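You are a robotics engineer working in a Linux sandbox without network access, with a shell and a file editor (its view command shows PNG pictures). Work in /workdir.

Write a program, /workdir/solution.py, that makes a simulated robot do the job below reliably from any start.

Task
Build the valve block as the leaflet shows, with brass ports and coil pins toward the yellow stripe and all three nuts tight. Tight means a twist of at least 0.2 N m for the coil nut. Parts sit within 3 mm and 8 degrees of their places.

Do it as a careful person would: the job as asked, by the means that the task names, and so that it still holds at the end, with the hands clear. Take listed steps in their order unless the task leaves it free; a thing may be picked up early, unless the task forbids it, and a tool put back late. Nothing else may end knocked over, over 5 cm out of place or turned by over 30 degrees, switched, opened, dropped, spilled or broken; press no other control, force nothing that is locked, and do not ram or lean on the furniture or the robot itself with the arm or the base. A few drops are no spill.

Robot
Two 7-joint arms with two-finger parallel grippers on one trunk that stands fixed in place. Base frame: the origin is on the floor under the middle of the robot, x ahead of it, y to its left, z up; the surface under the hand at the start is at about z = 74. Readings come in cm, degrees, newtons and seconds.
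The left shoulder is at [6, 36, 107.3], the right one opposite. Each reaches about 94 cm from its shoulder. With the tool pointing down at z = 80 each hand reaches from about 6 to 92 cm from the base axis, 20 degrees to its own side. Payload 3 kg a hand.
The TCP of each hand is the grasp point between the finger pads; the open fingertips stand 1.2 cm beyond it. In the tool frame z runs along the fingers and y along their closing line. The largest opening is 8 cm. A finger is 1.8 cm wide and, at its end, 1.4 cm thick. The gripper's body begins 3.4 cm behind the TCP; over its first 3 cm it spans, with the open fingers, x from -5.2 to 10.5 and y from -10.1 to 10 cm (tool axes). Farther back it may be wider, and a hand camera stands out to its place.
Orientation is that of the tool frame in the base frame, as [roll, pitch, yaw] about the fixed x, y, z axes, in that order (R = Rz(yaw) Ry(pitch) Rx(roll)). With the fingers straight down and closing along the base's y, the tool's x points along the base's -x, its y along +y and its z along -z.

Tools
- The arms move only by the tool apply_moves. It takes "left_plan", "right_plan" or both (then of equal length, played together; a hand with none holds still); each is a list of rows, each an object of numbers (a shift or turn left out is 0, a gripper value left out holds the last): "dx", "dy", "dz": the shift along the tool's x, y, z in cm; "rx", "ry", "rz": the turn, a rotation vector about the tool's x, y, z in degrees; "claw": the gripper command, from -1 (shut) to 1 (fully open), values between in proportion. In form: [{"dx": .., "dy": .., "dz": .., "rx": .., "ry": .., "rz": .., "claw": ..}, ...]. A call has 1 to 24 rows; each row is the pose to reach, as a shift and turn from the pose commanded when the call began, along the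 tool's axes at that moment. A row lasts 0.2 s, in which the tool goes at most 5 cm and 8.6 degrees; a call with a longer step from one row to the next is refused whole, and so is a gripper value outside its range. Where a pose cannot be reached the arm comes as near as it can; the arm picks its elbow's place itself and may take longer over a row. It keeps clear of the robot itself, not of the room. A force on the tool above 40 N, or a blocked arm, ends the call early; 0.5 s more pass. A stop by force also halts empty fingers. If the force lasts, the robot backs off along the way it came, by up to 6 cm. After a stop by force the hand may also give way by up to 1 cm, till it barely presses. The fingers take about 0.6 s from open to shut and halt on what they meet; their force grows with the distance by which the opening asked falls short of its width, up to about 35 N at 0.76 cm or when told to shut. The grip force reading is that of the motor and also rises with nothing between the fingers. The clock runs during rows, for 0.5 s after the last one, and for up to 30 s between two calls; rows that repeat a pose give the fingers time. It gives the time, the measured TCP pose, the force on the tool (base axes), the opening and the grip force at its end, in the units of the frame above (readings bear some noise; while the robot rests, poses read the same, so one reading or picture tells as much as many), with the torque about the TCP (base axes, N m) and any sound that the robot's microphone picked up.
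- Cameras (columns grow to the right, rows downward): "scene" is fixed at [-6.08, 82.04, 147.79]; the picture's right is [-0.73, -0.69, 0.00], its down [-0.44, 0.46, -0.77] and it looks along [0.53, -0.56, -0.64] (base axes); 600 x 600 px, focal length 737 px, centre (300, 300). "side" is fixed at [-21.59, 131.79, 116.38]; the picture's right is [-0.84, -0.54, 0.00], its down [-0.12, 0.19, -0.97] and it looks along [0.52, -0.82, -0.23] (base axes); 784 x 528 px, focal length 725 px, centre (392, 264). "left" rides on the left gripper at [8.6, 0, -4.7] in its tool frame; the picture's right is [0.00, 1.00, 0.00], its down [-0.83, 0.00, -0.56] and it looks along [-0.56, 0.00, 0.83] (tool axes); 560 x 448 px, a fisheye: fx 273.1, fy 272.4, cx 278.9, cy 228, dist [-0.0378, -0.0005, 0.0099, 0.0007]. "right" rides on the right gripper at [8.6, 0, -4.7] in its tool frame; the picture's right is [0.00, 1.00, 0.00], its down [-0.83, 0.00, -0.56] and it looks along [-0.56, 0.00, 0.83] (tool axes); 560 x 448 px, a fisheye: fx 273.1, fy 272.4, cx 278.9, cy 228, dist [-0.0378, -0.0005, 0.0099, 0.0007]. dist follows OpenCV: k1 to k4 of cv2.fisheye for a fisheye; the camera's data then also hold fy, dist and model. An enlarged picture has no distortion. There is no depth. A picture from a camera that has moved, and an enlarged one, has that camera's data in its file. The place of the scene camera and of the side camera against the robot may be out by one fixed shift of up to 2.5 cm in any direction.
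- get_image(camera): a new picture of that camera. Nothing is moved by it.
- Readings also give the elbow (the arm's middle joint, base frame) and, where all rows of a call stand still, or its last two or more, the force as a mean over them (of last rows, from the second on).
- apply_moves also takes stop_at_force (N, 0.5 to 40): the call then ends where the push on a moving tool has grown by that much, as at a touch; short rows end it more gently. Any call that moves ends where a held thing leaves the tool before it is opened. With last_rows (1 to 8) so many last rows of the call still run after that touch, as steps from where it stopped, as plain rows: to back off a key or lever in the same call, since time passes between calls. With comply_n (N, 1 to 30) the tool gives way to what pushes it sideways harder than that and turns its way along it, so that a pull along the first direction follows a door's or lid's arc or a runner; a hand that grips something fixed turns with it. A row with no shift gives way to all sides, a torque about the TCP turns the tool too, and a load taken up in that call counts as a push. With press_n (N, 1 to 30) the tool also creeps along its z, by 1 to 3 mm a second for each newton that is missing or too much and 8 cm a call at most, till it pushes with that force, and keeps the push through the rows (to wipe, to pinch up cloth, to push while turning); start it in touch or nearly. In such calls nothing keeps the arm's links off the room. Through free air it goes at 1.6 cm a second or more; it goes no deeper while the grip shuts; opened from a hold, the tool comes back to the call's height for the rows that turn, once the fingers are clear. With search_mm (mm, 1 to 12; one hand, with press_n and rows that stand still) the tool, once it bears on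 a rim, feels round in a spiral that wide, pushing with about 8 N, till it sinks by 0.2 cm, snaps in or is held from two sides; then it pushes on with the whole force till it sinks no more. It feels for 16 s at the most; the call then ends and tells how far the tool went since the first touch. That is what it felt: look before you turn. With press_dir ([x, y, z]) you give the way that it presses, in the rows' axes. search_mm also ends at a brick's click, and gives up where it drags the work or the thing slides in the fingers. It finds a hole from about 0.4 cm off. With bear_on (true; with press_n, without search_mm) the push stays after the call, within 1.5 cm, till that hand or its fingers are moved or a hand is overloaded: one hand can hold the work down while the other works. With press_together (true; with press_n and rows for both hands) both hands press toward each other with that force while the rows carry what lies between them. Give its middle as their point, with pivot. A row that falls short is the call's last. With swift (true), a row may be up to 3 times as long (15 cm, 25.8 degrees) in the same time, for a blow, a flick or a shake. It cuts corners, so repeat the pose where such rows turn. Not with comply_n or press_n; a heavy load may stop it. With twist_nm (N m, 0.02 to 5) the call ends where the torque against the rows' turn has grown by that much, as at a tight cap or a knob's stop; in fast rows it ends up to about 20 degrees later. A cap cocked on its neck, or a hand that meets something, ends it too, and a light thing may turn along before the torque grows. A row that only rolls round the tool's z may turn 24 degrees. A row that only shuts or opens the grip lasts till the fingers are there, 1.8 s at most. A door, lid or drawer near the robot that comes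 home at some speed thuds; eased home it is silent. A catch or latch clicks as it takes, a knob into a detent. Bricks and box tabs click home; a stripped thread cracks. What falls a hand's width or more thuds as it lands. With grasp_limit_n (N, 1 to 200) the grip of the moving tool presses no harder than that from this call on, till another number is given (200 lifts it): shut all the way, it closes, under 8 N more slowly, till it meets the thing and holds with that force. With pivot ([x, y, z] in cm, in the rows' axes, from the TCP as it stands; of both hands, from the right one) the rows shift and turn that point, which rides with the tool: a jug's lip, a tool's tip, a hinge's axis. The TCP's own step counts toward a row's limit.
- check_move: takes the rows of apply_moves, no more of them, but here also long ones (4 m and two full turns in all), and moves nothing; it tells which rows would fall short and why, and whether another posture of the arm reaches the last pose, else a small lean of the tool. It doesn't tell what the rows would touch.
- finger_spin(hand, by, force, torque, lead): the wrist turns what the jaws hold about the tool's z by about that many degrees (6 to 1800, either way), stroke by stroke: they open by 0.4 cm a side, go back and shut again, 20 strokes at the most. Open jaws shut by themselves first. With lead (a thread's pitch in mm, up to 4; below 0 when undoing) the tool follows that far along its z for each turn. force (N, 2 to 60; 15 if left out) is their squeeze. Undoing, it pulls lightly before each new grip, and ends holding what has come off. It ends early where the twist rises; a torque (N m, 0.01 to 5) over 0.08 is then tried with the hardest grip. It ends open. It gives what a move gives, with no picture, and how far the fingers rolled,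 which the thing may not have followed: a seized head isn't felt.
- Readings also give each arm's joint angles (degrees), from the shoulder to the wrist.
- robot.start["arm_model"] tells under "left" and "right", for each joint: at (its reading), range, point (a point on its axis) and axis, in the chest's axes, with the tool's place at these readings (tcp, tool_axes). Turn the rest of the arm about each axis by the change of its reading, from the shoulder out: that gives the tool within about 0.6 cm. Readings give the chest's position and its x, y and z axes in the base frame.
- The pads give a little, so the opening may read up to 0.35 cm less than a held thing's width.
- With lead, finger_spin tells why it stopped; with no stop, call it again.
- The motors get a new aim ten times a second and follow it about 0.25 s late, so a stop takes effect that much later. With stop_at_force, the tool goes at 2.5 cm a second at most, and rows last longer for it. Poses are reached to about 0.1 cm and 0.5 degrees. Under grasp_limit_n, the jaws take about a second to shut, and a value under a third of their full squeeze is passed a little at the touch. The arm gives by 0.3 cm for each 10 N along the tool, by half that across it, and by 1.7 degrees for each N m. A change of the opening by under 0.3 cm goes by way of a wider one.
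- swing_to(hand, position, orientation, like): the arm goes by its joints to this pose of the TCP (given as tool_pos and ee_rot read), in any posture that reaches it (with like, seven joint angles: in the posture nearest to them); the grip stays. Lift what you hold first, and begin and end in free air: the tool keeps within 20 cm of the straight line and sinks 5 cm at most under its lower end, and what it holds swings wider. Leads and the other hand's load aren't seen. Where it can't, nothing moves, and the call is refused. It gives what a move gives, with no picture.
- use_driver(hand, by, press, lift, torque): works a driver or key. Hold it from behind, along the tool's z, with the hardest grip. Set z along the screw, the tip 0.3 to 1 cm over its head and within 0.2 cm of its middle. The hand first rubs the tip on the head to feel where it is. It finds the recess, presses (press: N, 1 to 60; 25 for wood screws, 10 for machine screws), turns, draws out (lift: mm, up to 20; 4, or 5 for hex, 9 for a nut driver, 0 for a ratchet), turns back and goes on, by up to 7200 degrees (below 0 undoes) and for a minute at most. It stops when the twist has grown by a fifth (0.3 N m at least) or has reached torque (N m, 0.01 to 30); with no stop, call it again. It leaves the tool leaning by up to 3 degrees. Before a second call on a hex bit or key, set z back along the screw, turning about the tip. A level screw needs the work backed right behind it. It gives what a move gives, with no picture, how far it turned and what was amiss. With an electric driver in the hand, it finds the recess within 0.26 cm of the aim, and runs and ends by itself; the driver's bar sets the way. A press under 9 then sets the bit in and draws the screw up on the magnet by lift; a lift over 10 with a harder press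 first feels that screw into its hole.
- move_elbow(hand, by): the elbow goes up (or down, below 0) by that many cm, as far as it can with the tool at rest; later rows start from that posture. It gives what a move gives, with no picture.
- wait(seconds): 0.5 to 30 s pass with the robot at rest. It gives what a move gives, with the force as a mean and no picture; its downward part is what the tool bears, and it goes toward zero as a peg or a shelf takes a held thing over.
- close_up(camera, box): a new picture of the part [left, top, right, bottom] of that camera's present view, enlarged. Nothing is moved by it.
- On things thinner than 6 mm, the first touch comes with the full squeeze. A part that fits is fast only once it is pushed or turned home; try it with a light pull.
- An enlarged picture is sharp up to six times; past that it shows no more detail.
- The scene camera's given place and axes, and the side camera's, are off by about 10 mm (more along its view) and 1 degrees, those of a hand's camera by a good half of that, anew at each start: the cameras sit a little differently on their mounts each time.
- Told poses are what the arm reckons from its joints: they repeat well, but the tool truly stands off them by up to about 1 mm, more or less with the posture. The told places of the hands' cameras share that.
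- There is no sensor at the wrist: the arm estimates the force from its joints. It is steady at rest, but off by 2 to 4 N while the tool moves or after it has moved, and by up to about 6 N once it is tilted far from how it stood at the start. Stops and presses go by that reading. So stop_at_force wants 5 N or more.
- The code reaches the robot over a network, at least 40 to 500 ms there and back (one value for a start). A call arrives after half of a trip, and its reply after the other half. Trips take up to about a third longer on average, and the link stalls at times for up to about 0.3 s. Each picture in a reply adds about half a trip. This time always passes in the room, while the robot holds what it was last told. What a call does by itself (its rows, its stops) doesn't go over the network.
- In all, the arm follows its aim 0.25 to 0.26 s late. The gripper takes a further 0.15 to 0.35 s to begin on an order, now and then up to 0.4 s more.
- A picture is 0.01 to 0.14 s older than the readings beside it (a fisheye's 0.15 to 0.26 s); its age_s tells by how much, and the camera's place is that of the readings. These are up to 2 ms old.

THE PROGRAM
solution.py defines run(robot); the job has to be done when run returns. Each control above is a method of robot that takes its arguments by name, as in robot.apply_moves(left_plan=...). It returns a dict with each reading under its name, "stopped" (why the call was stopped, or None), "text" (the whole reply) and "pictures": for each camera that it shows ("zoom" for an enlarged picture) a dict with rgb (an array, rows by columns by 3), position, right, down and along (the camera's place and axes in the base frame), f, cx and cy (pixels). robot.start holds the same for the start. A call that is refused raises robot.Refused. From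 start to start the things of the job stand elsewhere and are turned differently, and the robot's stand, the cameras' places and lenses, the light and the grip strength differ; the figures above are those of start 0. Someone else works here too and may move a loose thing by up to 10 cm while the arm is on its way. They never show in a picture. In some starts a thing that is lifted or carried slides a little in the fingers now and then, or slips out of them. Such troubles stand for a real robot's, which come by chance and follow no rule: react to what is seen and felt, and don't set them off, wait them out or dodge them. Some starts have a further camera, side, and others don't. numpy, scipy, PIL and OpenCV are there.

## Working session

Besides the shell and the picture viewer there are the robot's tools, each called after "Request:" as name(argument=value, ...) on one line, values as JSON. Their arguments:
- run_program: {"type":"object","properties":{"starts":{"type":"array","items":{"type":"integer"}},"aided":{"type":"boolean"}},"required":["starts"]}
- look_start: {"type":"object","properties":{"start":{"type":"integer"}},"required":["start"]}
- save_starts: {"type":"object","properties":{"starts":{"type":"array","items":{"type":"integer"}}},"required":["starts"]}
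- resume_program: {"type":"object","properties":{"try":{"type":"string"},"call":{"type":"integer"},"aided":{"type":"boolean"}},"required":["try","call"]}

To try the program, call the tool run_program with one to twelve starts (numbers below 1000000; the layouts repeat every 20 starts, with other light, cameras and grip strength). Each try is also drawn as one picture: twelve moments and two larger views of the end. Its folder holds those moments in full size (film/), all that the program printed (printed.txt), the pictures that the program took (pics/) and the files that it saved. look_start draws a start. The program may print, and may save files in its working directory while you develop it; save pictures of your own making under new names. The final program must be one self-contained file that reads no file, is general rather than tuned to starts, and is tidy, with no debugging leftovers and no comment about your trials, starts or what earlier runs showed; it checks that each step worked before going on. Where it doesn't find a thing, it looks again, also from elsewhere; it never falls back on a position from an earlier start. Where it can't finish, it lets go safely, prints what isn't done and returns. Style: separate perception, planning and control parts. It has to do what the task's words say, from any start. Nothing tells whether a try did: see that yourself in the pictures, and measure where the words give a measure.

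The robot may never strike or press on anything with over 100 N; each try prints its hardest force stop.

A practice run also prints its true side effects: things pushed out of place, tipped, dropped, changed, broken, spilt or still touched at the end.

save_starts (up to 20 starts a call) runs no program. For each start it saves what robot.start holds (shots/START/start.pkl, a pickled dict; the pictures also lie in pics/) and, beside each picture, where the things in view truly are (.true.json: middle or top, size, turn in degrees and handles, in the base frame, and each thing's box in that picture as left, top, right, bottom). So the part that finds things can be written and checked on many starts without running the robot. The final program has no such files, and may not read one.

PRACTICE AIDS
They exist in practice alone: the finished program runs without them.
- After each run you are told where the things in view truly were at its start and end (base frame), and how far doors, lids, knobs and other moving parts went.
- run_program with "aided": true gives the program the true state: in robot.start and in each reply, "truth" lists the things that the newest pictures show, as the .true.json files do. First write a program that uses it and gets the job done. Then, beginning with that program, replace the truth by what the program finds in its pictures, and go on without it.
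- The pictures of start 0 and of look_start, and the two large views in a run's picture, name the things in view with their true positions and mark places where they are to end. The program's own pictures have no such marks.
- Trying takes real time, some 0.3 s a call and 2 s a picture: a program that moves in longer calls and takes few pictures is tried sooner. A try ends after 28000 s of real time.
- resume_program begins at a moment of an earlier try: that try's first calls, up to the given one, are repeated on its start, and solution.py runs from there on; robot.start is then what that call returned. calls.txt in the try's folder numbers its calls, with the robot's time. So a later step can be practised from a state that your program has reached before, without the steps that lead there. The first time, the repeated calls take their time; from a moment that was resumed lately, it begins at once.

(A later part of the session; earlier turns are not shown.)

```bash
cd /workdir && cat src/f_job.py; cat dev/hooks.py
```

```text
class Job:
    """The steps of building the valve block."""

    PARKING = {"left": hand_pose((42, 50, 108), 0, 12), "right": hand_pose((48, -29, 108), 0, 15)}
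    SURVEY = {"left": ((46, 35, -5), (48, 20, 15)), "right": ((48, -17, -5), (48, -5, 15))}
    CALIBRATION = ((-125, 5, 18), (-65, 30, 21), (0, -5, 21), (60, 5, 17), (125, 20, 19))
    ATTEMPTS = 7
    FREE_TURNS = 3.9
    SEATED_TWIST, MOST_TWIST = 0.27, 0.7

    def __init__(self, robot):
        self.robot = robot
        self.troubles = (Failure, robot.Refused)
        readings = dict(robot.start)
        self.arms = [Arm(robot, side, readings) for side in ("left", "right")]
        self.bench = Bench()
        self.planner = Planner(self.bench, self.arms)
        self.surveys = 0
        self.tight = set()

    # ---- Getting about and looking ----

    def other(self, arm):
        return self.arms[1 - self.arms.index(arm)]

    def go(self, arm, goal, opening=None):
        arm.travel(goal, self.bench.obstacles() + self.other(arm).boxes(), None if arm.load else opening)

    def park(self, arm):
        if not near(arm.pose, self.PARKING[arm.side], 1, 3):
            self.go(arm, self.PARKING[arm.side])

    def work_at(self, arm, goal, opening=None):
        self.park(self.other(arm))
        self.go(arm, goal, opening)

    def look(self, arm):
        return arm.camera.wide().without(arm.load_boxes() + self.other(arm).boxes())

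    def survey(self):
        """Views of the whole table, each time from somewhat different places."""
        ahead, aside, yaw = ((0, 0, 0), (7, -4, 15), (-5, 4, -15))[self.surveys % 3]
        self.surveys += 1
        views = {}
        for arm in sorted(self.arms, key=lambda arm: gap(arm.pose, self.PARKING[arm.side])[0], reverse=True):
            views[arm] = []
            stands = [hand_pose((x + ahead, y + aside, 108), yaw, pitch) for x, y, pitch in self.SURVEY[arm.side]]
            for pose in [*stands[::-1], self.PARKING[arm.side]]:
                self.work_at(arm, pose, SHUT)
                views[arm].append(self.look(arm))
        return views

    def calibrate(self, arm):
        """Finds how the arm's camera sits on its mount, from views all round the manifold."""
        bench, sightings = self.bench, []
        for roll, pitch, distance in self.CALIBRATION:
            middle = moved(bench.manifold, (0, 0, BLOCK_TOP))
            pose = self.planner.viewpoint(arm, middle, roll, pitch, distance)
            if pose is not None:
                self.work_at(arm, pose, OPEN)
                view = arm.camera.zoom(middle, 11)
                fit = sight_bare_manifold(view, bench.manifold)
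                if fit.agreement > 0.55:
                    sightings.append((view, fit.pose))
        if len(sightings) < 3:
            raise Failure("the manifold was not seen well enough")
        error, fit = calibrate(sightings, MANIFOLD.model, upright(sightings[0][1]))
        if fit.agreement < 0.5:
            raise Failure("the views of the manifold do not agree")
        arm.camera.error, bench.manifold = arm.camera.error @ error, fit.pose
        return error

    def get_ready(self):
        """Finds everything, and returns the bodies in the order that the leaflet shows."""
        views = self.survey()
        self.bench.find_fixtures(sum(views.values(), []))
        self.bench.find_walls(sum(views.values(), []))
        for arm in self.arms:
            arm.chain.walls = self.bench.walls
        errors = {arm: self.calibrate(arm) for arm in self.arms[::-1]}
        views = [view.corrected(errors[arm]) for arm in self.arms for view in views[arm]]
        self.bench.leaflet = find_leaflet(views)
        self.bench.find_parts(views)
        return read_leaflet(views, self.bench.leaflet)

    def take_stock(self):
        views = sum(self.survey().values(), [])
        self.bench.find_fixtures(views)
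        self.bench.find_parts(views, [arm.load.kind for arm in self.arms if arm.load])

    def check_station(self, arm, kind, station):
        """Looks from where the hand is; tells where such a part sits on that post, if one does."""
        self.bench.sight_manifold(self.look(arm).without([Thing(kind, self.bench.seat(station, kind)).box(0.3)]))
        view = arm.camera.zoom(moved(self.bench.seat(station, kind), kind.middle), 6)
        return self.bench.sight_on_post(view, kind, station)

    def visit_station(self, kind, station):
        """Goes to look at a station; tells where such a part sits on its post, if one does."""
        above = self.bench.manifold @ station_pose(station, POST_TOP + 4)
        for yaw, arm in itertools.product((90, 270), self.arms):
            if self.planner.accessible(arm, above @ hand_pose((0, 0, 0), yaw), OPEN, self.bench.obstacles(), 1.0):
                self.work_at(arm, above @ hand_pose((0, 0, 0), yaw), OPEN)
                return self.check_station(arm, kind, station)
        raise Failure("no hand can get over the manifold")

    # ---- Moving parts ----

    def take(self, thing, grasp):
        """Comes down on a part from just above it and grips it."""
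        arm = grasp.arm
        pose = thing.pose @ grip_pose(thing, grasp.yaw + grasp.twist, grasp.pitch)
        arm.slide(raised(pose, 2.7), 1.0)
        if arm.lower(pose, gain=1.0) > 0.3:
            raise Failure(f"the fingers met something beside the {thing.kind.name}")
        arm.grip(SHUT)
        if arm.width < 2.0:
            raise Failure(f"the fingers missed the {thing.kind.name}")
        held, planned = inv(arm.pose) @ thing.pose, inv(grip_pose(thing, grasp.yaw, grasp.pitch))
        if not grasp.twist:
            planned[[0, 2], 3] = held[[0, 2], 3]
        arm.load = Thing(thing.kind, planned)

    def see_load(self, arm):
        """The pose in the hand at which the held part shows."""
        view = arm.camera.zoom(moved(arm.pose, arm.load.middle), 4.0)
        return sight_in_hand(view, arm.load.kind, arm.pose, arm.load.pose)

    def let_go(self, arm, opening):
        arm.grip(opening)
        arm.load = None
        arm.rise(TRAVEL_HEIGHT - 1)

    def set_down(self, arm, pose):
        goal = pose @ inv(arm.load.pose)
        self.work_at(arm, raised(goal, 3))
        arm.lower(goal, 0.3)
        self.let_go(arm, min(8.0, arm.width + 1.6))

    def fetch(self, kind, station):
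        """Picks up a part in a grip that suits the station; returns the arm and the part as it shows in its hand."""
        for _ in range(6):
            thing, grasp, relay = self.planner.transfer(kind, station)
            arm, expected = grasp.arm, thing.pose
            self.planner.setbacks.append((kind, arm, grasp.yaw))
            pose = thing.pose @ grip_pose(thing, grasp.yaw + grasp.twist, grasp.pitch)
            self.work_at(arm, raised(pose, LOOK_HEIGHT), grasp.opening)
            self.bench.sight_part(arm.camera.zoom(thing.middle, 6.5), thing)
            if near(thing.pose, expected, 1.6, 8) and self.planner.can_take(thing, grasp, self.bench.obstacles(but=thing)):
                self.take(thing, grasp)
                if relay is None:
                    self.bench.loose.remove(thing)
                    return arm, self.see_load(arm)
                self.bench.loose.remove(thing)
                arm.rise(TRAVEL_HEIGHT)
                self.set_down(arm, relay)
                self.bench.loose.append(Thing(kind, relay))
            self.planner.setbacks.pop()
        raise Failure(f"no good grip on a {kind.name} was found")

    def carry_to_post(self, kind, station):
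        """Brings a part to just over its post; returns the arm, and its pose for the part on its seat."""
        arm, first_seen = self.fetch(kind, station)
        over = POST_TOP - SEAT[kind.layer]
        arm.rise(TRAVEL_HEIGHT)
        self.go(arm, raised(self.bench.seat(station, kind) @ inv(arm.load.pose), over + 2.0))
        self.bench.sight_manifold(self.look(arm))
        arm.load.pose = self.see_load(arm) @ inv(first_seen) @ arm.load.pose
        seat = self.bench.seat(station, kind)
        if self.planner.release_height(kind, station, inv(arm.load.pose)) is None:
            raise Failure(f"the {kind.name} has slid too far in the fingers")
        arm.line_up(seat @ inv(arm.load.pose), over + 1.1, over + 0.4)
        return arm, seat @ inv(arm.load.pose)

    def slide_on(self, kind, station):
        """Slides a plate, body or coil down its post."""
        arm, seated = self.carry_to_post(kind, station)
        bottom = raised(seated, self.planner.release_height(kind, station, inv(arm.load.pose)))
        axis = self.bench.seat(station, kind)
        if arm.lower(raised(seated, POST_SHOULDER + 0.35 - SEAT[kind.layer]), 0.2) > 0.3:
            raise Failure(f"the {kind.name} missed the tip of its post")
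        arm.stir(0.18)
        for yaw in (0, 2.5, -2.5, None):
            if arm.lower(bottom, 0.3, gain=0.5) < 0.25:
                break
            if yaw is None:
                raise Failure(f"the {kind.name} caught on its way down the post")
            bottom = level(axis @ turn("z", yaw) @ inv(axis) @ seated, bottom[2, 3])
            arm.slide(level(bottom, arm.pose[2, 3] + 0.4), 0.3)
            arm.stir(0.2)
        self.let_go(arm, AJAR)
        return arm

    # ---- Nuts ----

    def screw_on(self, station):
        """Starts a nut on its thread and runs it down to a turn or so short of the coil."""
        arm, seated = self.carry_to_post(NUT, station)
        if not 0 < arm.lower(raised(seated, POST_TOP - SEAT["nut"] - 0.5), 0.06) < 0.9:
            raise Failure("the nut did not meet the tip of its post")
        axis = self.bench.seat(station, NUT)
        start = raised(arm.aim, -0.1)
        arm.move([axis @ shift(z=-THREAD_PITCH * angle / 360) @ turn("z", -angle) @ inv(axis) @ start
                  for angle in np.linspace(8, 168, 21)])
        arm.grip(AJAR)
        arm.load, turned = None, 168.0
        first_yaw, stroke = self.planner.sweep(arm, station, self.bench.leaflet_boxes(), 0.5)
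        if stroke < 60:
            raise Failure("there is no room to turn the nut")
        point = self.planner.nut_grip(station) + (POST_TOP - SEAT["nut"] - THREAD_PITCH * turned / 360) * UP
        arm.slide(hand_pose(point, first_yaw))
        while turned < self.FREE_TURNS * 360 - 1:
            angle = min(stroke, self.FREE_TURNS * 360 - turned)
            arm.slide(raised(arm.aim, -THREAD_PITCH * angle / 360))
            if arm.roll(angle, opening=SHUT) or arm.width < 2.0:
                raise Failure("the nut did not run down its thread")
            arm.roll(-angle, opening=AJAR)
            turned += angle
        arm.rise(TRAVEL_HEIGHT)
        return arm

    def turn_until_tight(self, plan, station):
        """Turns a nut until two strokes running meet the wanted twist, then draws it up as far as the pads hold."""
        arm, start = plan.turner, hand_pose(self.planner.nut_grip(station) + 0.05 * UP, plan.first_yaw)

        def stroke(twist):
            arm.slide(start)
            arm.grip(SHUT)
            if arm.width < 2.0:
                raise Failure("the nut is not on its post")
            stopped = arm.roll(min(plan.stroke, 80), 4.1, twist_nm=twist)
            angle = gap(start, arm.pose)[1]
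            arm.grip(AJAR)
            if stopped and "twist" not in stopped and "torque" not in stopped:
                raise Failure(f"the turning hand stopped: {stopped}")
            return angle, bool(stopped)

        turned, stops = 0.0, 0
        while stops < 2:
            angle, stopped = stroke(self.SEATED_TWIST)
            turned, stops = turned + angle, stops + 1 if stopped else 0
            if turned > 1100:
                raise Failure("the nut does not get tight")
        for _ in range(int(np.ceil(120 / min(plan.stroke, 80)))):
            stroke(self.MOST_TWIST)

    def tighten(self, plan, station):
        bench, turner, holder = self.bench, plan.turner, plan.holder
        self.work_at(holder, bench.manifold @ plan.path[0], plan.opening)
        path = [bench.manifold @ step for step in plan.path]
        way_in = [pose for a, b in zip(path, path[1:]) for pose in holder.chain.line(a, b, 0.7)]
        entry = hand_pose(self.planner.nut_grip(station) + 0.3 * UP, plan.first_yaw - plan.stroke / 2)
        try:
            holder.move(way_in, stop_at_force=TOUCH + 3)
            holder.grip(SHUT)
            self.go(turner, raised(entry, 3.5), AJAR)
            bench.sight_manifold(self.look(turner))
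            entry = hand_pose(self.planner.nut_grip(station) + 0.3 * UP, plan.first_yaw - plan.stroke / 2)
            turner.line_up(entry, 2.0, 0.0)
            self.turn_until_tight(plan, station)
            turner.slide(entry)
            turner.rise(entry[2, 3] + 3.5)
            bench.sight_manifold(self.look(turner))
            self.tight.add(station)
        finally:
            turner.grip(AJAR)
            self.park(turner)
            holder.grip(plan.opening)
            nearest = min(range(len(way_in)), key=lambda index: gap(way_in[index], holder.aim)[0])
            holder.follow(way_in[nearest::-1])

    # ---- The whole job ----

    def recover(self):
        """Draws the hands back, looks at the whole table again and sets down what is still held."""
        for arm in self.arms:
            if arm.width < 2.0:
                arm.load = None
            if not arm.load and arm.pose[2, 3] < TRAVEL_HEIGHT - 2:
                arm.grip(max(AJAR, arm.width))
            arm.rise(TRAVEL_HEIGHT)
            arm.lift_elbow()
        self.take_stock()
        for arm in self.arms:
            if arm.load:
                thing = Thing(arm.load.kind, arm.pose @ arm.load.pose)
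                place = next(self.planner.places(thing, arm, inv(arm.load.pose), arm.width + 1.6), None)
                if place is None:
                    raise Failure(f"there is no room to set the {thing.kind.name} down")
                self.set_down(arm, place)
                self.bench.loose.append(Thing(thing.kind, place))

    def fit(self, kind, station):
        for attempt in range(self.ATTEMPTS):
            try:
                place = None
                if attempt:
                    self.recover()
                    place = self.visit_station(kind, station)
                if place is None:
                    arm = self.screw_on(station) if kind is NUT else self.slide_on(kind, station)
                    place = self.check_station(arm, kind, station)
                if place is None or not near(place, np.eye(4), 0.45 if kind is NUT else 0.2, 180 if kind is NUT else 6):
                    raise Failure(f"the {kind.name} is not on its seat")
                self.bench.stacks[station].append(kind)
                self.planner.setbacks.clear()
                return
            except self.troubles as trouble:
                print(f"Station {station + 1}: {trouble}.")
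        raise Failure(f"the {kind.name} could not be fitted on station {station + 1}")

    def build(self):
        for attempt in range(3):
            try:
                bodies = self.get_ready()
                break
            except self.troubles as trouble:
                print(f"Looking again: {trouble}.")
        else:
            raise Failure("the things of the job were not found")
        for layer in ([PLATE] * 3, bodies, [COIL] * 3, [NUT] * 3):
            for station, kind in enumerate(layer):
                self.fit(kind, station)
        for station in range(len(STATIONS)):
            for plan in itertools.islice(self.planner.tightenings(station), 0, 12, 3):
                try:
                    self.tighten(plan, station)
                    break
                except self.troubles as trouble:
                    print(f"Tightening nut {station + 1}: {trouble}.")

    def finish(self):
        for arm in self.arms:
            self.park(arm)


def run(robot):
    job = Job(robot)
    try:
        job.build()
    except job.troubles as trouble:
        print(f"Giving up: {trouble}.")
    job.finish()


# ---------------- dev hooks ----------------
import pickle, time, traceback, builtins
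np.set_printoptions(precision=2, suppress=True, linewidth=200)
_LOG = open('log.txt', 'w'); _CL = open('full.txt', 'w'); _S = dict(n=0, clock=0, truth={}, calls=0)
def log(*a): builtins.print(f"[{_S['clock']:.0f}s c{_S['calls']} p{_S['n']}]", *a, file=_LOG, flush=True)
def print(*a): builtins.print(f"[c{_S['calls']}]", *[str(x)[:170] for x in a]); log('PRINT', *a)
def _fmt(x):
    if isinstance(x, np.ndarray) and x.shape == (4, 4): return str(to_vector(x))
    if isinstance(x, Fit): return f'agree {x.agreement:.2f} {_fmt(x.pose)}'
    if isinstance(x, Arm): return x.side
    if isinstance(x, Kind): return x.name
    if isinstance(x, Thing): return f'{x.kind.name}@{_fmt(x.pose)}'
    if isinstance(x, Tightening): return f'{x.turner.side} {x.first_yaw:.0f} {x.stroke} {_fmt(x.path[-1])} {x.opening}'
    if isinstance(x, (tuple, list)): return '(' + ', '.join(_fmt(y) for y in x[:14]) + ')'
    if isinstance(x, (float, np.floating)): return f'{x:.2f}'
    if isinstance(x, (View, Job, Bench, Planner)): return ''
    return str(x)[:100]
def _wrap(owner, name, args=True, after=None):
    f = owner[name] if isinstance(owner, dict) else getattr(owner, name)
    def g(*a, **k):
        try: r = f(*a, **k)
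        except Exception as e: log(name, 'RAISED', repr(e)[:200]); raise
        log(name, *(map(_fmt, a) if args else ()), '->', _fmt(r), after(a, r) if after else ''); return r
    owner.__setitem__(name, g) if isinstance(owner, dict) else setattr(owner, name, g)
for _n in ('fit_edges', 'calibrate', 'find_leaflet', 'read_leaflet', 'sight_in_hand'): _wrap(globals(), _n, False)
_wrap(Bench, 'find_parts', False, lambda a, r: _fmt(a[0].loose)); _wrap(Bench, 'find_fixtures', False, lambda a, r: _fmt(a[0].manifold))
_wrap(Bench, 'sight_on_post'); _wrap(Planner, 'transfer'); _wrap(Arm, 'change_posture', True, lambda a, r: a[0].joints)
for _n in ('lower', 'roll'): _wrap(Arm, _n, True, lambda a, r: f"at {a[0].pose[:3, 3]} {a[0].reading('ee_rot')[2]} F {a[0].reading('ft_force')} T {a[0].reading('wrist_torque')[2]} w {a[0].width} g {a[0].reading('finger_force')}")
for _n in ('take', 'set_down', 'tighten', 'fit', 'recover'): _wrap(Job, _n)
_view = HandCamera.view
def _v(self, picture):
    _S['n'] += 1; p = {k: v for k, v in picture.items() if k != 'rgb'}; b = _S['job'].bench
    cv2.imwrite(f"v{_S['n']}.jpg", picture['rgb'][..., ::-1], [cv2.IMWRITE_JPEG_QUALITY, 97, cv2.IMWRITE_JPEG_SAMPLING_FACTOR, cv2.IMWRITE_JPEG_SAMPLING_FACTOR_444])
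    pickle.dump(dict(pic=p, tool=self.arm.pose, told=self.told_mount, error=self.error, hue=self.table_hue, width=self.arm.width, side=self.arm.side,
        manifold=b.manifold, leaflet=b.leaflet, stacks=[[k.name for k in s] for s in b.stacks], loose=[(t.kind.name, t.pose) for t in b.loose],
        load=self.arm.load and (self.arm.load.kind.name, self.arm.load.pose), truth=_S['truth'], other=[tuple(x) for x in _S['job'].other(self.arm).boxes()]), open(f"v{_S['n']}.pkl", 'wb'))
    return _view(self, picture)
HandCamera.view = _v
_init = Job.__init__
def _i(self, robot): _S['job'] = self; _init(self, robot)
Job.__init__ = _i
class _Spy:
    def __init__(s, r): s.r = r; s.start = r.start; s.Refused = r.Refused
    def __getattr__(s, n):
        def g(**k):
            _S['calls'] += 1; r = getattr(s.r, n)(**k); _S['clock'] = r.get('clock', _S['clock'])
            if r.get('truth'): _S['truth'] = r['truth']
            if r.get('stopped'): log('STOPPED', r['stopped'][:130], *([r['left_joint angles'], r['right_joint angles'], r['right_elbow']] if 'asked' not in r['stopped'] else []))
            _CL.write(f"{_S['calls']} {n} {str({a: (len(b), b[-1]) if a.endswith('plan') else b for a, b in k.items()})} " + ' | '.join(l for l in r.get('text', '').split(chr(10)) if not l.startswith(('chest', 'truth')) and len(l) < 400) + chr(10)); _CL.flush()
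            for key in r:
                if 'sound' in key or 'heard' in key: log('SOUND', key, r[key])
            return r
        return g
_run = run
def run(robot):
    t = time.time()
    try: _run(_Spy(robot))
    except Exception: builtins.print(traceback.format_exc()[-900:]); log(traceback.format_exc())
    j = _S['job']; builtins.print('END', [len(s) for s in j.bench.stacks], j.tight, f"{time.time() - t:.0f}s real")
```

```bash
cd /workdir && cat dev/mock.py dev/mock.sh dev/layouts.py dev/lib.py dev/ed.py dev/build.sh dev/ctx.sh dev/tw.py; ls runs
```

```text
import os; os.environ['OPENBLAS_NUM_THREADS']='1'
from layouts import *
for f in ('a_geo','b_see','c_kin','d_plan','e_ctl','f_job'): exec(compile(open(f'/workdir/src/{f}.py').read(),f'/workdir/src/{f}.py','exec'))
K={k.name:k for k in (PLATE,*BODIES,COIL,NUT)}
def randomised(n):
    L=layout(n%20); L['corner'][0,3]=min(L['corner'][0,3],min(p[0,3] for _,p in L['loose'])-3)
    if n<20: return L
    r=np.random.default_rng(n); J=lambda p,d,a: shift(*(p[:2,3]+r.uniform(-d,d,2)),p[2,3])@turn('z',heading(p[:3,0])+r.uniform(-a,a))
    plates=[Thing(PLATE,p).box() for k,p in L['loose'] if k=='seal plate']
    while True:
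        lf,m=J(L['leaflet'],3,5),J(L['manifold'],4,180); M=Thing(MANIFOLD,m).box()
        if dist(M,lbox(lf))>4 and m[0,3]<63 and all(dist(b,M)>4 and dist(b,lbox(lf))>4 for b in plates): break
    L['leaflet'],L['manifold']=lf,m; out=[]; placed=plates+[lbox(lf),rbox(L['rest'])]
    for k,p in L['loose']:
        i=0
        while k!='seal plate':
            i+=1; q=J(p,5+i/20,180); b=Thing(K[k],q).box()
            if dist(b,M)>1.5 and all(dist(b,o)>2.5 for o in placed) and (q-L['corner'])[:2,3].min()>3.5 and min(norm(q[:2,3]-(6,s)) for s in(36,-36))<84: p=q; placed.append(b); break
        out.append((k,p))
    L['loose']=out; return L
class Dummy:
    def without(s,b): return s
    def corrected(s,e): return s
class Mock:
    class Refused(Exception): pass
    def __init__(s,n):
        s.start=pickle.load(open(f'/workdir/shots/{n%20}/start.pkl','rb')); s.L=randomised(n); s.r=dict(s.start); s.notes=[]; s.t=0; s.tw=0
        s.chain={h:Chain(s.start,h) for h in('left','right')}; s.q={h:np.array(s.start[h+'_joint angles']) for h in s.chain}; s.w={h:8. for h in s.chain}
        s.p={h:shift(*s.start[h+'_tool_pos'])@to_pose(np.r_[0,0,0,Rotation.from_euler('xyz',s.start[h+'_ee_rot'],degrees=True).as_rotvec(degrees=True)]) for h in s.chain}
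        c=s.L['corner']; s.walls=[box((4,-40,0),(80,-12.3,90),c),box((9,-40,0),(13,-8,90),c)]; s.loose=[Thing(K[k],p) for k,p in s.L['loose']]
    def note(s,x):
        x=f'{x}@{sum(map(len,s.job.bench.stacks))}'
        if x not in s.notes: s.notes.append(x)
    def reply(s,stopped=None):
        for h in s.chain: s.r.update({h+'_tool_pos':s.p[h][:3,3],h+'_ee_rot':Rotation.from_matrix(s.p[h][:3,:3]).as_euler('xyz',degrees=True),h+'_joint angles':s.q[h],h+'_width':s.w[h]})
        s.t+=1; return dict(s.r,stopped=stopped)
    def check(s,h):
        c,q=s.chain[h],s.q[h]; o='left' if h=='right' else 'right'
        if (q<c.low).any() or (q>c.high).any(): s.note(f'LIMIT{h[0]}{np.argmax((q<c.low)|(q>c.high))+1}')
        if h=='right' and (clearance(c.forearm(q),s.walls)<5.6 or hand_clearance(s.p[h],s.w[h],s.walls)<=0): s.note('WALL')
        if clearance(c.forearm(q),s.job.bench.leaflet_boxes())<5 or hand_clearance(s.p[h],s.w[h],s.job.bench.leaflet_boxes())<-.5: s.note('LEAFLET')
        B=arm_boxes(s.chain[o],s.q[o],s.p[o],s.w[o])
        if clearance(c.forearm(q),B)<6 or hand_clearance(s.p[h],s.w[h],B)<1: s.note('ARMS')
    def apply_moves(s,left_plan=None,right_plan=None,stop_at_force=None,twist_nm=None,**k):
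        h,rows=('left',left_plan) if left_plan else ('right',right_plan); p0=s.p[h]; assert len(rows)<=24
        for i,row in enumerate(rows):
            p=p0@to_pose(np.array([row.get(a,0) for a in('dx','dy','dz','rx','ry','rz')])); v=to_vector(inv(s.p[h])@p); s.t+=.2
            if norm(v[:3])>5 or norm(v[3:])>(24 if norm(v[:5])<1e-3 else 8.6): raise s.Refused(f'step {v}')
            if stop_at_force and 0<v[2]<.07 and len(rows)>9 and i==len(rows)-8: return s.reply('force')
            if twist_nm and twist_nm<.5:
                s.tw+=v[5]
                if s.tw>440: return s.reply('the torque grew')
            elif twist_nm: s.tw=0
            q=s.chain[h].solve(p,s.q[h])
            if q is None: s.note('REACH'); break
            s.p[h],s.q[h]=p,q
            if norm(v)>1: s.check(h)
            if 'claw' in row: s.w[h]=(row['claw']+1)*4 or (2.7 if (len(rows)==1 or norm(v)<1e-3) and p[2,3]<86 and s.w[h]>0 else 0); s.t+=1
        return s.reply()
    def swing_to(s,hand,position,orientation,like): s.q[hand]=np.array(like); s.check(hand); s.t+=.7; return s.reply()
    def move_elbow(s,hand,by): return s.reply()
    def wait(s,seconds): return s.reply()
def patch(R):
    L=R.L; G=globals()
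    HandCamera.wide=lambda s:Dummy(); HandCamera.zoom=lambda s,*a:Dummy()
    def fx(b,v): b.leaflet,b.manifold=L['leaflet'],L['manifold']
    def fp(b,v,held=()):
        if not any(b.stacks) and not b.loose: b.loose=R.loose
        x,y=L['corner'][:2,3]; b.bare_spots=np.array([(i,j,74.) for i in np.arange(x+7,80,3) for j in np.arange(y+7,55,3) if clearance(np.array([[i,j,74.]]),[rbox(L['rest'])])>7])
        if hasattr(b,'rest'): b.rest=[rbox(L['rest'])]
    G['table_map']=lambda v:(lambda g:(g,(g[...,0]>=L['corner'][0,3])&(g[...,1]>=L['corner'][1,3])))(np.dstack(np.broadcast_arrays(*np.meshgrid(np.arange(15.0, 90), np.arange(-60.0, 65)), TABLE)))
    Bench.find_fixtures=fx; Bench.find_parts=fp; Bench.sight_manifold=lambda *a:None; Bench.sight_part=lambda *a:None
    Bench.sight_on_post=lambda b,v,k,s:(shift(z=.2) if k is NUT else np.eye(4)) if not R.visiting else None
    G.update(find_leaflet=lambda v:L['leaflet'],read_leaflet=lambda *a:BODIES,sight_bare_manifold=lambda v,p:Fit(1,p),calibrate=lambda s,m,p:(np.eye(4),Fit(1,p)),sight_in_hand=lambda v,k,h,p:p)
_vs=Job.visit_station
def vs(j,*a):
    j.robot.visiting=True
    try: return _vs(j,*a)
    finally: j.robot.visiting=False
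Job.visit_station=vs
_tt=Job.turn_until_tight
def tt(j,p,s): j.robot.info.append(f'{p.turner.side[0]}{p.stroke:.0f}'); return _tt(j,p,s)
Job.turn_until_tight=tt
_sd=Job.set_down
def sd(j,a,*p): j.robot.info.append('R'+a.load.kind.layer[0]); return _sd(j,a,*p)
Job.set_down=sd
_ji=Job.__init__
def ji(j,r): r.job=j; _ji(j,r)
Job.__init__=ji
import builtins
def one(n):
    R=Mock(n); R.visiting=False; R.info=[]; patch(R); t=time.time(); globals()['print']=lambda x:R.note(x[:70])
    run(R); globals()['print']=builtins.print
    print(n,'ok' if len(R.job.tight)==3 else 'FAILED',*R.info,f'{R.t:.0f}/{time.time()-t:.0f}s',*R.notes,flush=True); return R
if __name__=='__main__':
    for n in eval(sys.argv[1]): one(n)
cd /workdir/dev; (python3 mock.py "list($1)[0::2]" > /tmp/a.txt 2>&1 & python3 mock.py "list($1)[1::2]" > /tmp/b.txt 2>&1; wait); sort -n /tmp/a.txt /tmp/b.txt | cut -c1-${2:-260}
from lib import *
import json
FRONTS=[34.5,24.5,35,36,26,34,34,29,34.5,27,27.5,38,30,44.5,34,25,35.5,35,33.5,33]
RIGHTS=[-38.5,-37,-37,-36.5,-36.5,-37,-41,-41,-36,-47,-46,-42.5,-46,-36.5,-36,-37.5,-36,-37,-47.5,-37]
def layout(n):
    T={}
    for f in glob.glob(f'/workdir/shots/{n}/pics/*.true.json'):
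        j=json.load(open(f)); j=j if isinstance(j,list) else j.get('things',j)
        for t in j:
            if 'centre' in t and 'yaw' in t: T[t['name'],*t['centre']]=t
    L=dict(loose=[],leaflet=None,rest=None); nb=0; front=FRONTS[n]
    for t in T.values():
        if t['name']=='leaflet' and t['centre'][1]<50: L['leaflet']=true_pose(t)@shift(0,-9.65)
        if t['name']=='valve manifold': L['manifold']=true_pose(t)
        if t['name']=='seal rest': L['rest']=true_pose(t); L['restsize']=t.get('size')
        if t['name']=='blue plug': front=t['centre'][0]-10
        k={'seal plate':PLATE,'valve body':BODIES[nb%3],'solenoid coil':COIL,'coil nut':NUT}.get(t['name'])
        if k: L['loose'].append((k.name,true_pose(t))); nb+=k in BODIES
    L['corner']=shift(front,RIGHTS[n],74); return L
def flat(b): return Box(level(b.pose),b.half*(1,1,0))
def dist(a,b): return min(clearance(surface_points([flat(a)._replace(half=flat(a).half+(0,0,.01))],.4),[flat(b)],30),clearance(flat(b).pose[None,:3,3],[flat(a)],30))
def lbox(p): return box((-21,0,0),(21,19.3,1),p)
def rbox(p): return box((-9.5,-1.5,0),(9.5,1.5,1.4),p)
if __name__=='__main__':
  for n in range(20):
    L=layout(n); P=[Thing(K[k],p) for k,p in L['loose']]; Q=[t for t in P if t.kind is not PLATE]; M=Thing(MANIFOLD,L['manifold']).box(); lb=lbox(L['leaflet'])
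    print(n,len(P),L['corner'][:2,3],'M-L %.1f P-L %.1f P-M %.1f P-P %.1f P-plate %.1f'%(dist(M,lb),min(dist(t.box(),lb) for t in P),min(dist(t.box(),M) for t in P),min(dist(a.box(),b.box()) for a,b in itertools.combinations(Q,2)),min(dist(a.box(),b.box()) for a in Q for b in P if b.kind is PLATE)),
      'edge',min(t.middle[1] for t in P).round()-L['corner'][1,3],min(t.middle[0] for t in P).round()-L['corner'][0,3].round(),'behind',sum(moved(inv(L['leaflet']),t.middle)[1]>0 for t in P),L.get('restsize') if n==0 else '', to_vector(inv([t for t in P if t.kind is PLATE][0].pose)@L['rest'])[:2] if n<2 else '')
from data import *
import time
for f in ('a_geo','b_see','c_kin'): exec(open(f'/workdir/src/{f}.py').read())
def true_pose(t):
    off={'seal plate':(0,1,0),'valve body':(0,1.4,0),'solenoid coil':(0,.6,0),'valve manifold':(-.6,0,0)}.get(t['name'],(0,0,0))
    return shift(*t['centre'][:2],t['foot_top_z'][0])@turn('z',t['yaw'])@shift(*off)
def campose(p):
    T=shift(*p['position']); T[:3,:3]=Rotation.from_matrix(np.c_[p['right'],p['down'],p['along']]).as_matrix(); return T
def draw(rgb,view,model,pose,txt='',gain=1.3):
    im=np.clip(rgb*gain,0,255).astype('u1').copy(); im[view.hidden>0]//=2
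    e=Edges(view,model,pose,.1); er=abs(e.errors(pose))
    for p,w,x in zip(view.project(moved(pose,e.points)),e.weights,er):
        cv2.circle(im,tuple(np.round(p*4).astype(int).tolist()),4,(0,0,255) if w==0 else (0,255,0) if x<.025 else (255,255,0) if x<.05 else (255,0,0),-1,cv2.LINE_AA,2)
    im=np.ascontiguousarray(im[::-1,::-1]); cv2.putText(im,txt,(4,550),0,.7,(255,255,255),2); return im
exec(open('/workdir/src/d_plan.py').read())
K={k.name:k for k in (PLATE,*BODIES,COIL,NUT)}
np.set_printoptions(precision=2,suppress=True,linewidth=200)
def load_view(run,n):
    import glob
    f=glob.glob(f'/workdir/runs/{run}*/v{n}.pkl')[0]; d=pickle.load(open(f,'rb')); p=dict(d['pic'],rgb=cv2.imread(f[:-3]+'jpg')[...,::-1])
    v=View(p,d['tool']@d['told'],d['hue']).corrected(d['error']).without(hand_boxes(d['width']+.35,d['tool'])[:7])
    b=Bench(); b.leaflet=d['leaflet']; b.manifold=d['manifold']; b.stacks=[[K[n] for n in s_] for s_ in d['stacks']]; b.loose=[Thing(K[n],p_) for n,p_ in d['loose']]
    d['rgb']=p['rgb']; d['other']=[Box(*x) for x in d['other']]
    d['held']=[Thing(K[d['load'][0]],d['tool']@d['load'][1]).box(.3)] if d['load'] else []
    return v,b,d
def truths(d,name=None):
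    tr=d['truth']; tr=tr if isinstance(tr,list) else sum(tr.values(),[])
    return [t for t in tr if name in (None,t['name'])]
def sheet(ims,cols,s=1.0,out='/tmp/m.png'):
    h=max(i.shape[0] for i in ims); w=max(i.shape[1] for i in ims); ims=[np.pad(i,((0,h-i.shape[0]),(0,w-i.shape[1]),(0,0))) for i in ims]; ims+=[0*ims[0]]*(-len(ims)%cols)
    cv2.imwrite(out,cv2.resize(np.vstack([np.hstack(ims[i:i+cols]) for i in range(0,len(ims),cols)])[...,::-1],None,fx=s,fy=s,interpolation=cv2.INTER_AREA))
def sub(f, old, new, n=1):
    p=f'/workdir/src/{f}.py' if '/' not in f else f; s=open(p).read(); assert s.count(old)>=1 and (n==0 or s.count(old)==n), (f, s.count(old), old[:60]); open(p,'w').write(s.replace(old,new))
def between(f, a, b, new):
    p=f'/workdir/src/{f}.py' if '/' not in f else f; s=open(p).read(); assert s.count(a)==1,(s.count(a),a); i=s.index(a); j=s.index(b,i+1) if b else len(s); open(p,'w').write(s[:i]+new+s[j:])
cd /workdir; cat src/a_geo.py src/b_see.py src/c_kin.py src/d_plan.py src/e_ctl.py src/f_job.py > solution.py
[ "$1" = final ] || cat dev/hooks.py $1 >> solution.py
python3 -m py_compile solution.py; wc -l solution.py
# usage: ctx.sh run pattern before after
grep -v 'change_posture\|find_leaflet\|STOPPED.*asked' /workdir/runs/$1*/log.txt | grep -B${3:-4} -A${4:-0} -- "$2" | tr -s ' ' | cut -c1-${5:-170}
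import sys,re,glob
for run in sys.argv[1:]:
    out=[]; last=0
    for l in open(glob.glob(f'/workdir/runs/{run}*/full.txt')[0]):
        if 'twist_nm' in l:
            n=int(l.split()[0]); s='left' if 'left_plan' in l else 'right'
            if n-last>8: out.append(f'\n c{n} {s} g'+re.search(s+r'_finger_force: (\S+)',l)[1])
            last=n; T=-eval(re.search(s+r'_wrist_torque: (\[.*?\])',l)[1])[2]; m=re.search(r'stopped in row (\d+)',l)
            out.append(f"{re.search(r'twist_nm.: ([0-9.]+)',l)[1][1:4]}:{'r'+m[1] if m else '-'}/{T:.2f}")
    print(run,*out)
002_start0
003_start0
004_start0
005_start0
006_start0
007_start0
008_start0
009_start0
010_start0
011_start13
012_start0
013_start0
014_start21
014_start25
015_start21
015_start22
015_start26
015_start29
015_start32
015_start33
015_start35
015_start37
016_start21
017_start21
018_start21
019_start22
019_start26
019_start33
019_start35
```

```bash
cd /workdir && sh dev/ctx.sh 019_start35 sight_on_post 2 0 | head -60; cat dev/mont.py; cat runs/019_start22/printed.txt runs/019_start26/printed.txt runs/019_start35/printed.txt | cut -c1-200
```

```text
[157s c68 p21] fit_edges -> agree 0.76 [ 50.66 12.27 74. 0. 0. 146.7 ] 
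[157s c69 p22] fit_edges -> agree 0.68 [ 54.68 8.45 77.02 0. 0. 146.59] 
[157s c69 p22] sight_on_post seal plate 0 -> [ 0.04 -0.01 0.22 0. 0. -0.11] 
--
[220s c95 p29] fit_edges -> agree 0.63 [ 50.57 12.26 74. 0. 0. 147.15] 
[220s c96 p30] fit_edges -> agree 0.97 [ 54.64 8.42 76.66 0. 0. 147.07] 
[220s c96 p30] sight_on_post seal plate 0 -> [-0.01 0.02 -0.15 0. 0. -0.08] 
--
[306s c132 p38] recover -> None 
[313s c135 p39] fit_edges -> agree 0.64 [ 50.6 12.29 74. 0. 0. 147.15] 
[313s c136 p40] sight_on_post seal plate 1 -> None 
--
[351s c157 p45] fit_edges -> agree 0.74 [ 50.65 12.23 74.01 0. 0. 147.06] 
[351s c158 p46] fit_edges -> agree 1.00 [ 50.11 11.42 76.75 0. 0. 147. ] 
[351s c158 p46] sight_on_post seal plate 1 -> [ 0.01 -0.02 -0.06 0. 0. -0.06] 
--
[423s c194 p52] fit_edges -> agree 0.66 [ 50.79 12.11 74. 0. 0. 147.68] 
[423s c195 p53] fit_edges -> agree 0.77 [ 45.57 14.25 76.81 0. 0. 146.88] 
[423s c195 p53] sight_on_post seal plate 2 -> [ 0.06 -0.02 0.01 0. 0. -0.8 ] 
--
[460s c214 p58] fit_edges -> agree 0.59 [ 50.63 12.16 74. 0. 0. 147.58] 
[460s c215 p59] fit_edges -> agree 0.93 [ 54.72 8.35 77.07 0. 0. 147.39] 
[460s c215 p59] sight_on_post blue body 0 -> [ 0.01 0.03 -0.13 0. 0. -0.19] 
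--
[497s c236 p64] fit_edges -> agree 0.56 [ 50.71 12.11 74. 0. 0. 147.75] 
[497s c237 p65] fit_edges -> agree 0.99 [ 50.18 11.29 77.09 0. 0. 148. ] 
[497s c237 p65] sight_on_post red body 1 -> [ 0.01 -0.02 -0.11 0. 0. 0.25] 
--
[529s c255 p70] fit_edges -> agree 0.66 [ 50.71 12.14 73.99 0. 0. 147.67] 
[529s c256 p71] fit_edges -> agree 0.82 [ 45.54 14.24 77.01 0. 0. 147.95] 
[529s c256 p71] sight_on_post yellow body 2 -> [-0.01 -0.01 -0.18 0. 0. 0.28] 
--
[569s c279 p76] fit_edges -> agree 0.56 [ 50.75 12.25 73.99 0. 0. 147.27] 
[569s c280 p77] fit_edges -> agree 0.99 [ 54.82 8.44 79.36 0. 0. 147.92] 
[569s c280 p77] sight_on_post coil 0 -> [ 0.01 0.01 -0.03 0. 0. 0.65] 
--
[601s c298 p82] fit_edges -> agree 0.60 [ 50.7 12.25 73.96 0. 0. 147.42] 
[601s c299 p83] fit_edges -> agree 0.99 [ 50.16 11.39 79.41 0. 0. 147.23] 
[601s c299 p83] sight_on_post coil 1 -> [-0. 0.01 0.05 0. 0. -0.2 ] 
--
[635s c322 p90] recover -> None 
[653s c324 p91] fit_edges -> agree 0.73 [ 50.67 12.26 73.97 0. 0. 147.94] 
[653s c325 p92] sight_on_post coil 2 -> None 
--
[689s c344 p97] fit_edges -> agree 0.76 [ 50.69 12.13 73.97 0. 0. 147.37] 
[689s c345 p98] fit_edges -> agree 0.89 [ 45.52 14.26 79.32 0. 0. 147.24] 
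[689s c345 p98] sight_on_post coil 2 -> [-0. -0. -0.05 0. 0. -0.14] 
--
[780s c389 p103] fit_edges -> agree 0.76 [ 50.79 12.29 73.98 0. 0. 147.05] 
[780s c390 p104] fit_edges -> agree 0.92 [ 54.86 8.44 82.35 0. 0. 133.2 ] 
[780s c390 p104] sight_on_post nut 0 -> [ -0.01 0.02 0.17 0. 0. -13.85] 
--
[885s c438 p109] fit_edges -> agree 0.74 [ 50.69 12.07 73.99 0. 0. 147.29] 
[885s c439 p110] fit_edges -> agree 0.94 [ 50.15 11.25 82.36 0. 0. 158.73] 
[885s c439 p110] sight_on_post nut 1 -> [ 0.01 -0.01 0.17 0. 0. 11.44] 
--
[987s c489 p115] fit_edges -> agree 0.68 [ 50.84 12.17 73.99 0. 0. 147.08] 
[987s c490 p116] fit_edges -> agree 0.97 [ 45.68 14.33 82.34 0. 0. 152.87] 
[987s c490 p116] sight_on_post nut 2 -> [ 0.01 -0. 0.16 0. 0. 5.79] 
import sys
from PIL import Image
def mont(out,files,cols=3,rot=False,scale=1):
    ims=[Image.open(f).convert('RGB') if isinstance(f,str) else (f if isinstance(f,Image.Image) else Image.fromarray(f)) for f in files]
    if rot: ims=[i.rotate(180) for i in ims]
    if scale!=1: ims=[i.resize((int(i.width*scale),int(i.height*scale)),Image.LANCZOS) for i in ims]
    w=max(i.width for i in ims);h=max(i.height for i in ims); cols=min(cols,len(ims))
    W=Image.new('RGB',(w*cols,h*((len(ims)+cols-1)//cols)))
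    for k,i in enumerate(ims): W.paste(i,(k%cols*w,k//cols*h))
    W.save(out)
if __name__=='__main__':
    a=sys.argv[1:]; rot='-r' in a; a=[x for x in a if x!='-r']
    sc=[float(x[2:]) for x in a if x.startswith('-s')]; a=[x for x in a if not x.startswith('-s')]
    mont(a[0],a[2:],int(a[1]),rot,sc[0] if sc else 1)
[c53] Station 1: the seal plate has slid too far in the fingers.
[c90] Station 1: the fingers missed the seal plate.
[c220] Station 2: the manifold is not where it was.
[c250] Station 2: the manifold is not where it was.
[c288] Station 2: the red body has slid too far in the fingers.
[c312] Station 2: the manifold is not where it was.
[c624] Tightening nut 2: no clear way for the arm.
[c636] Tightening nut 3: the manifold is not where it was.
END [4, 4, 4] {2} 2111s real
[c98] Station 2: the seal plate is not on its seat.
[c185] Station 2: the manifold is not where it was.
[c281] Station 3: the coil is not where it was.
[c482] Tightening nut 1: the manifold is not where it was.
[c498] Tightening nut 1: the manifold is not where it was.
[c513] Tightening nut 1: the manifold is not where it was.
[c525] Tightening nut 1: the manifold is not where it was.
END [4, 4, 4] {1, 2} 2076s real
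[c69] Station 1: the seal plate is not on its seat.
[c106] Station 2: the right arm stopped: it fell short.
[c306] Station 3: the coil is not where it was.
[c501] Tightening nut 1: no clear way for the arm.
END [4, 4, 4] {0, 1, 2} 2291s real
```

```bash
cd /workdir && r=runs/019_start35; python3 dev/mont.py /tmp/m.png 4 -r -s0.7 $r/v19.jpg $r/v20.jpg $r/v21.jpg $r/v22.jpg $r/v76.jpg $r/v77.jpg $r/v115.jpg $r/v116.jpg
```

```text
(no output)
```

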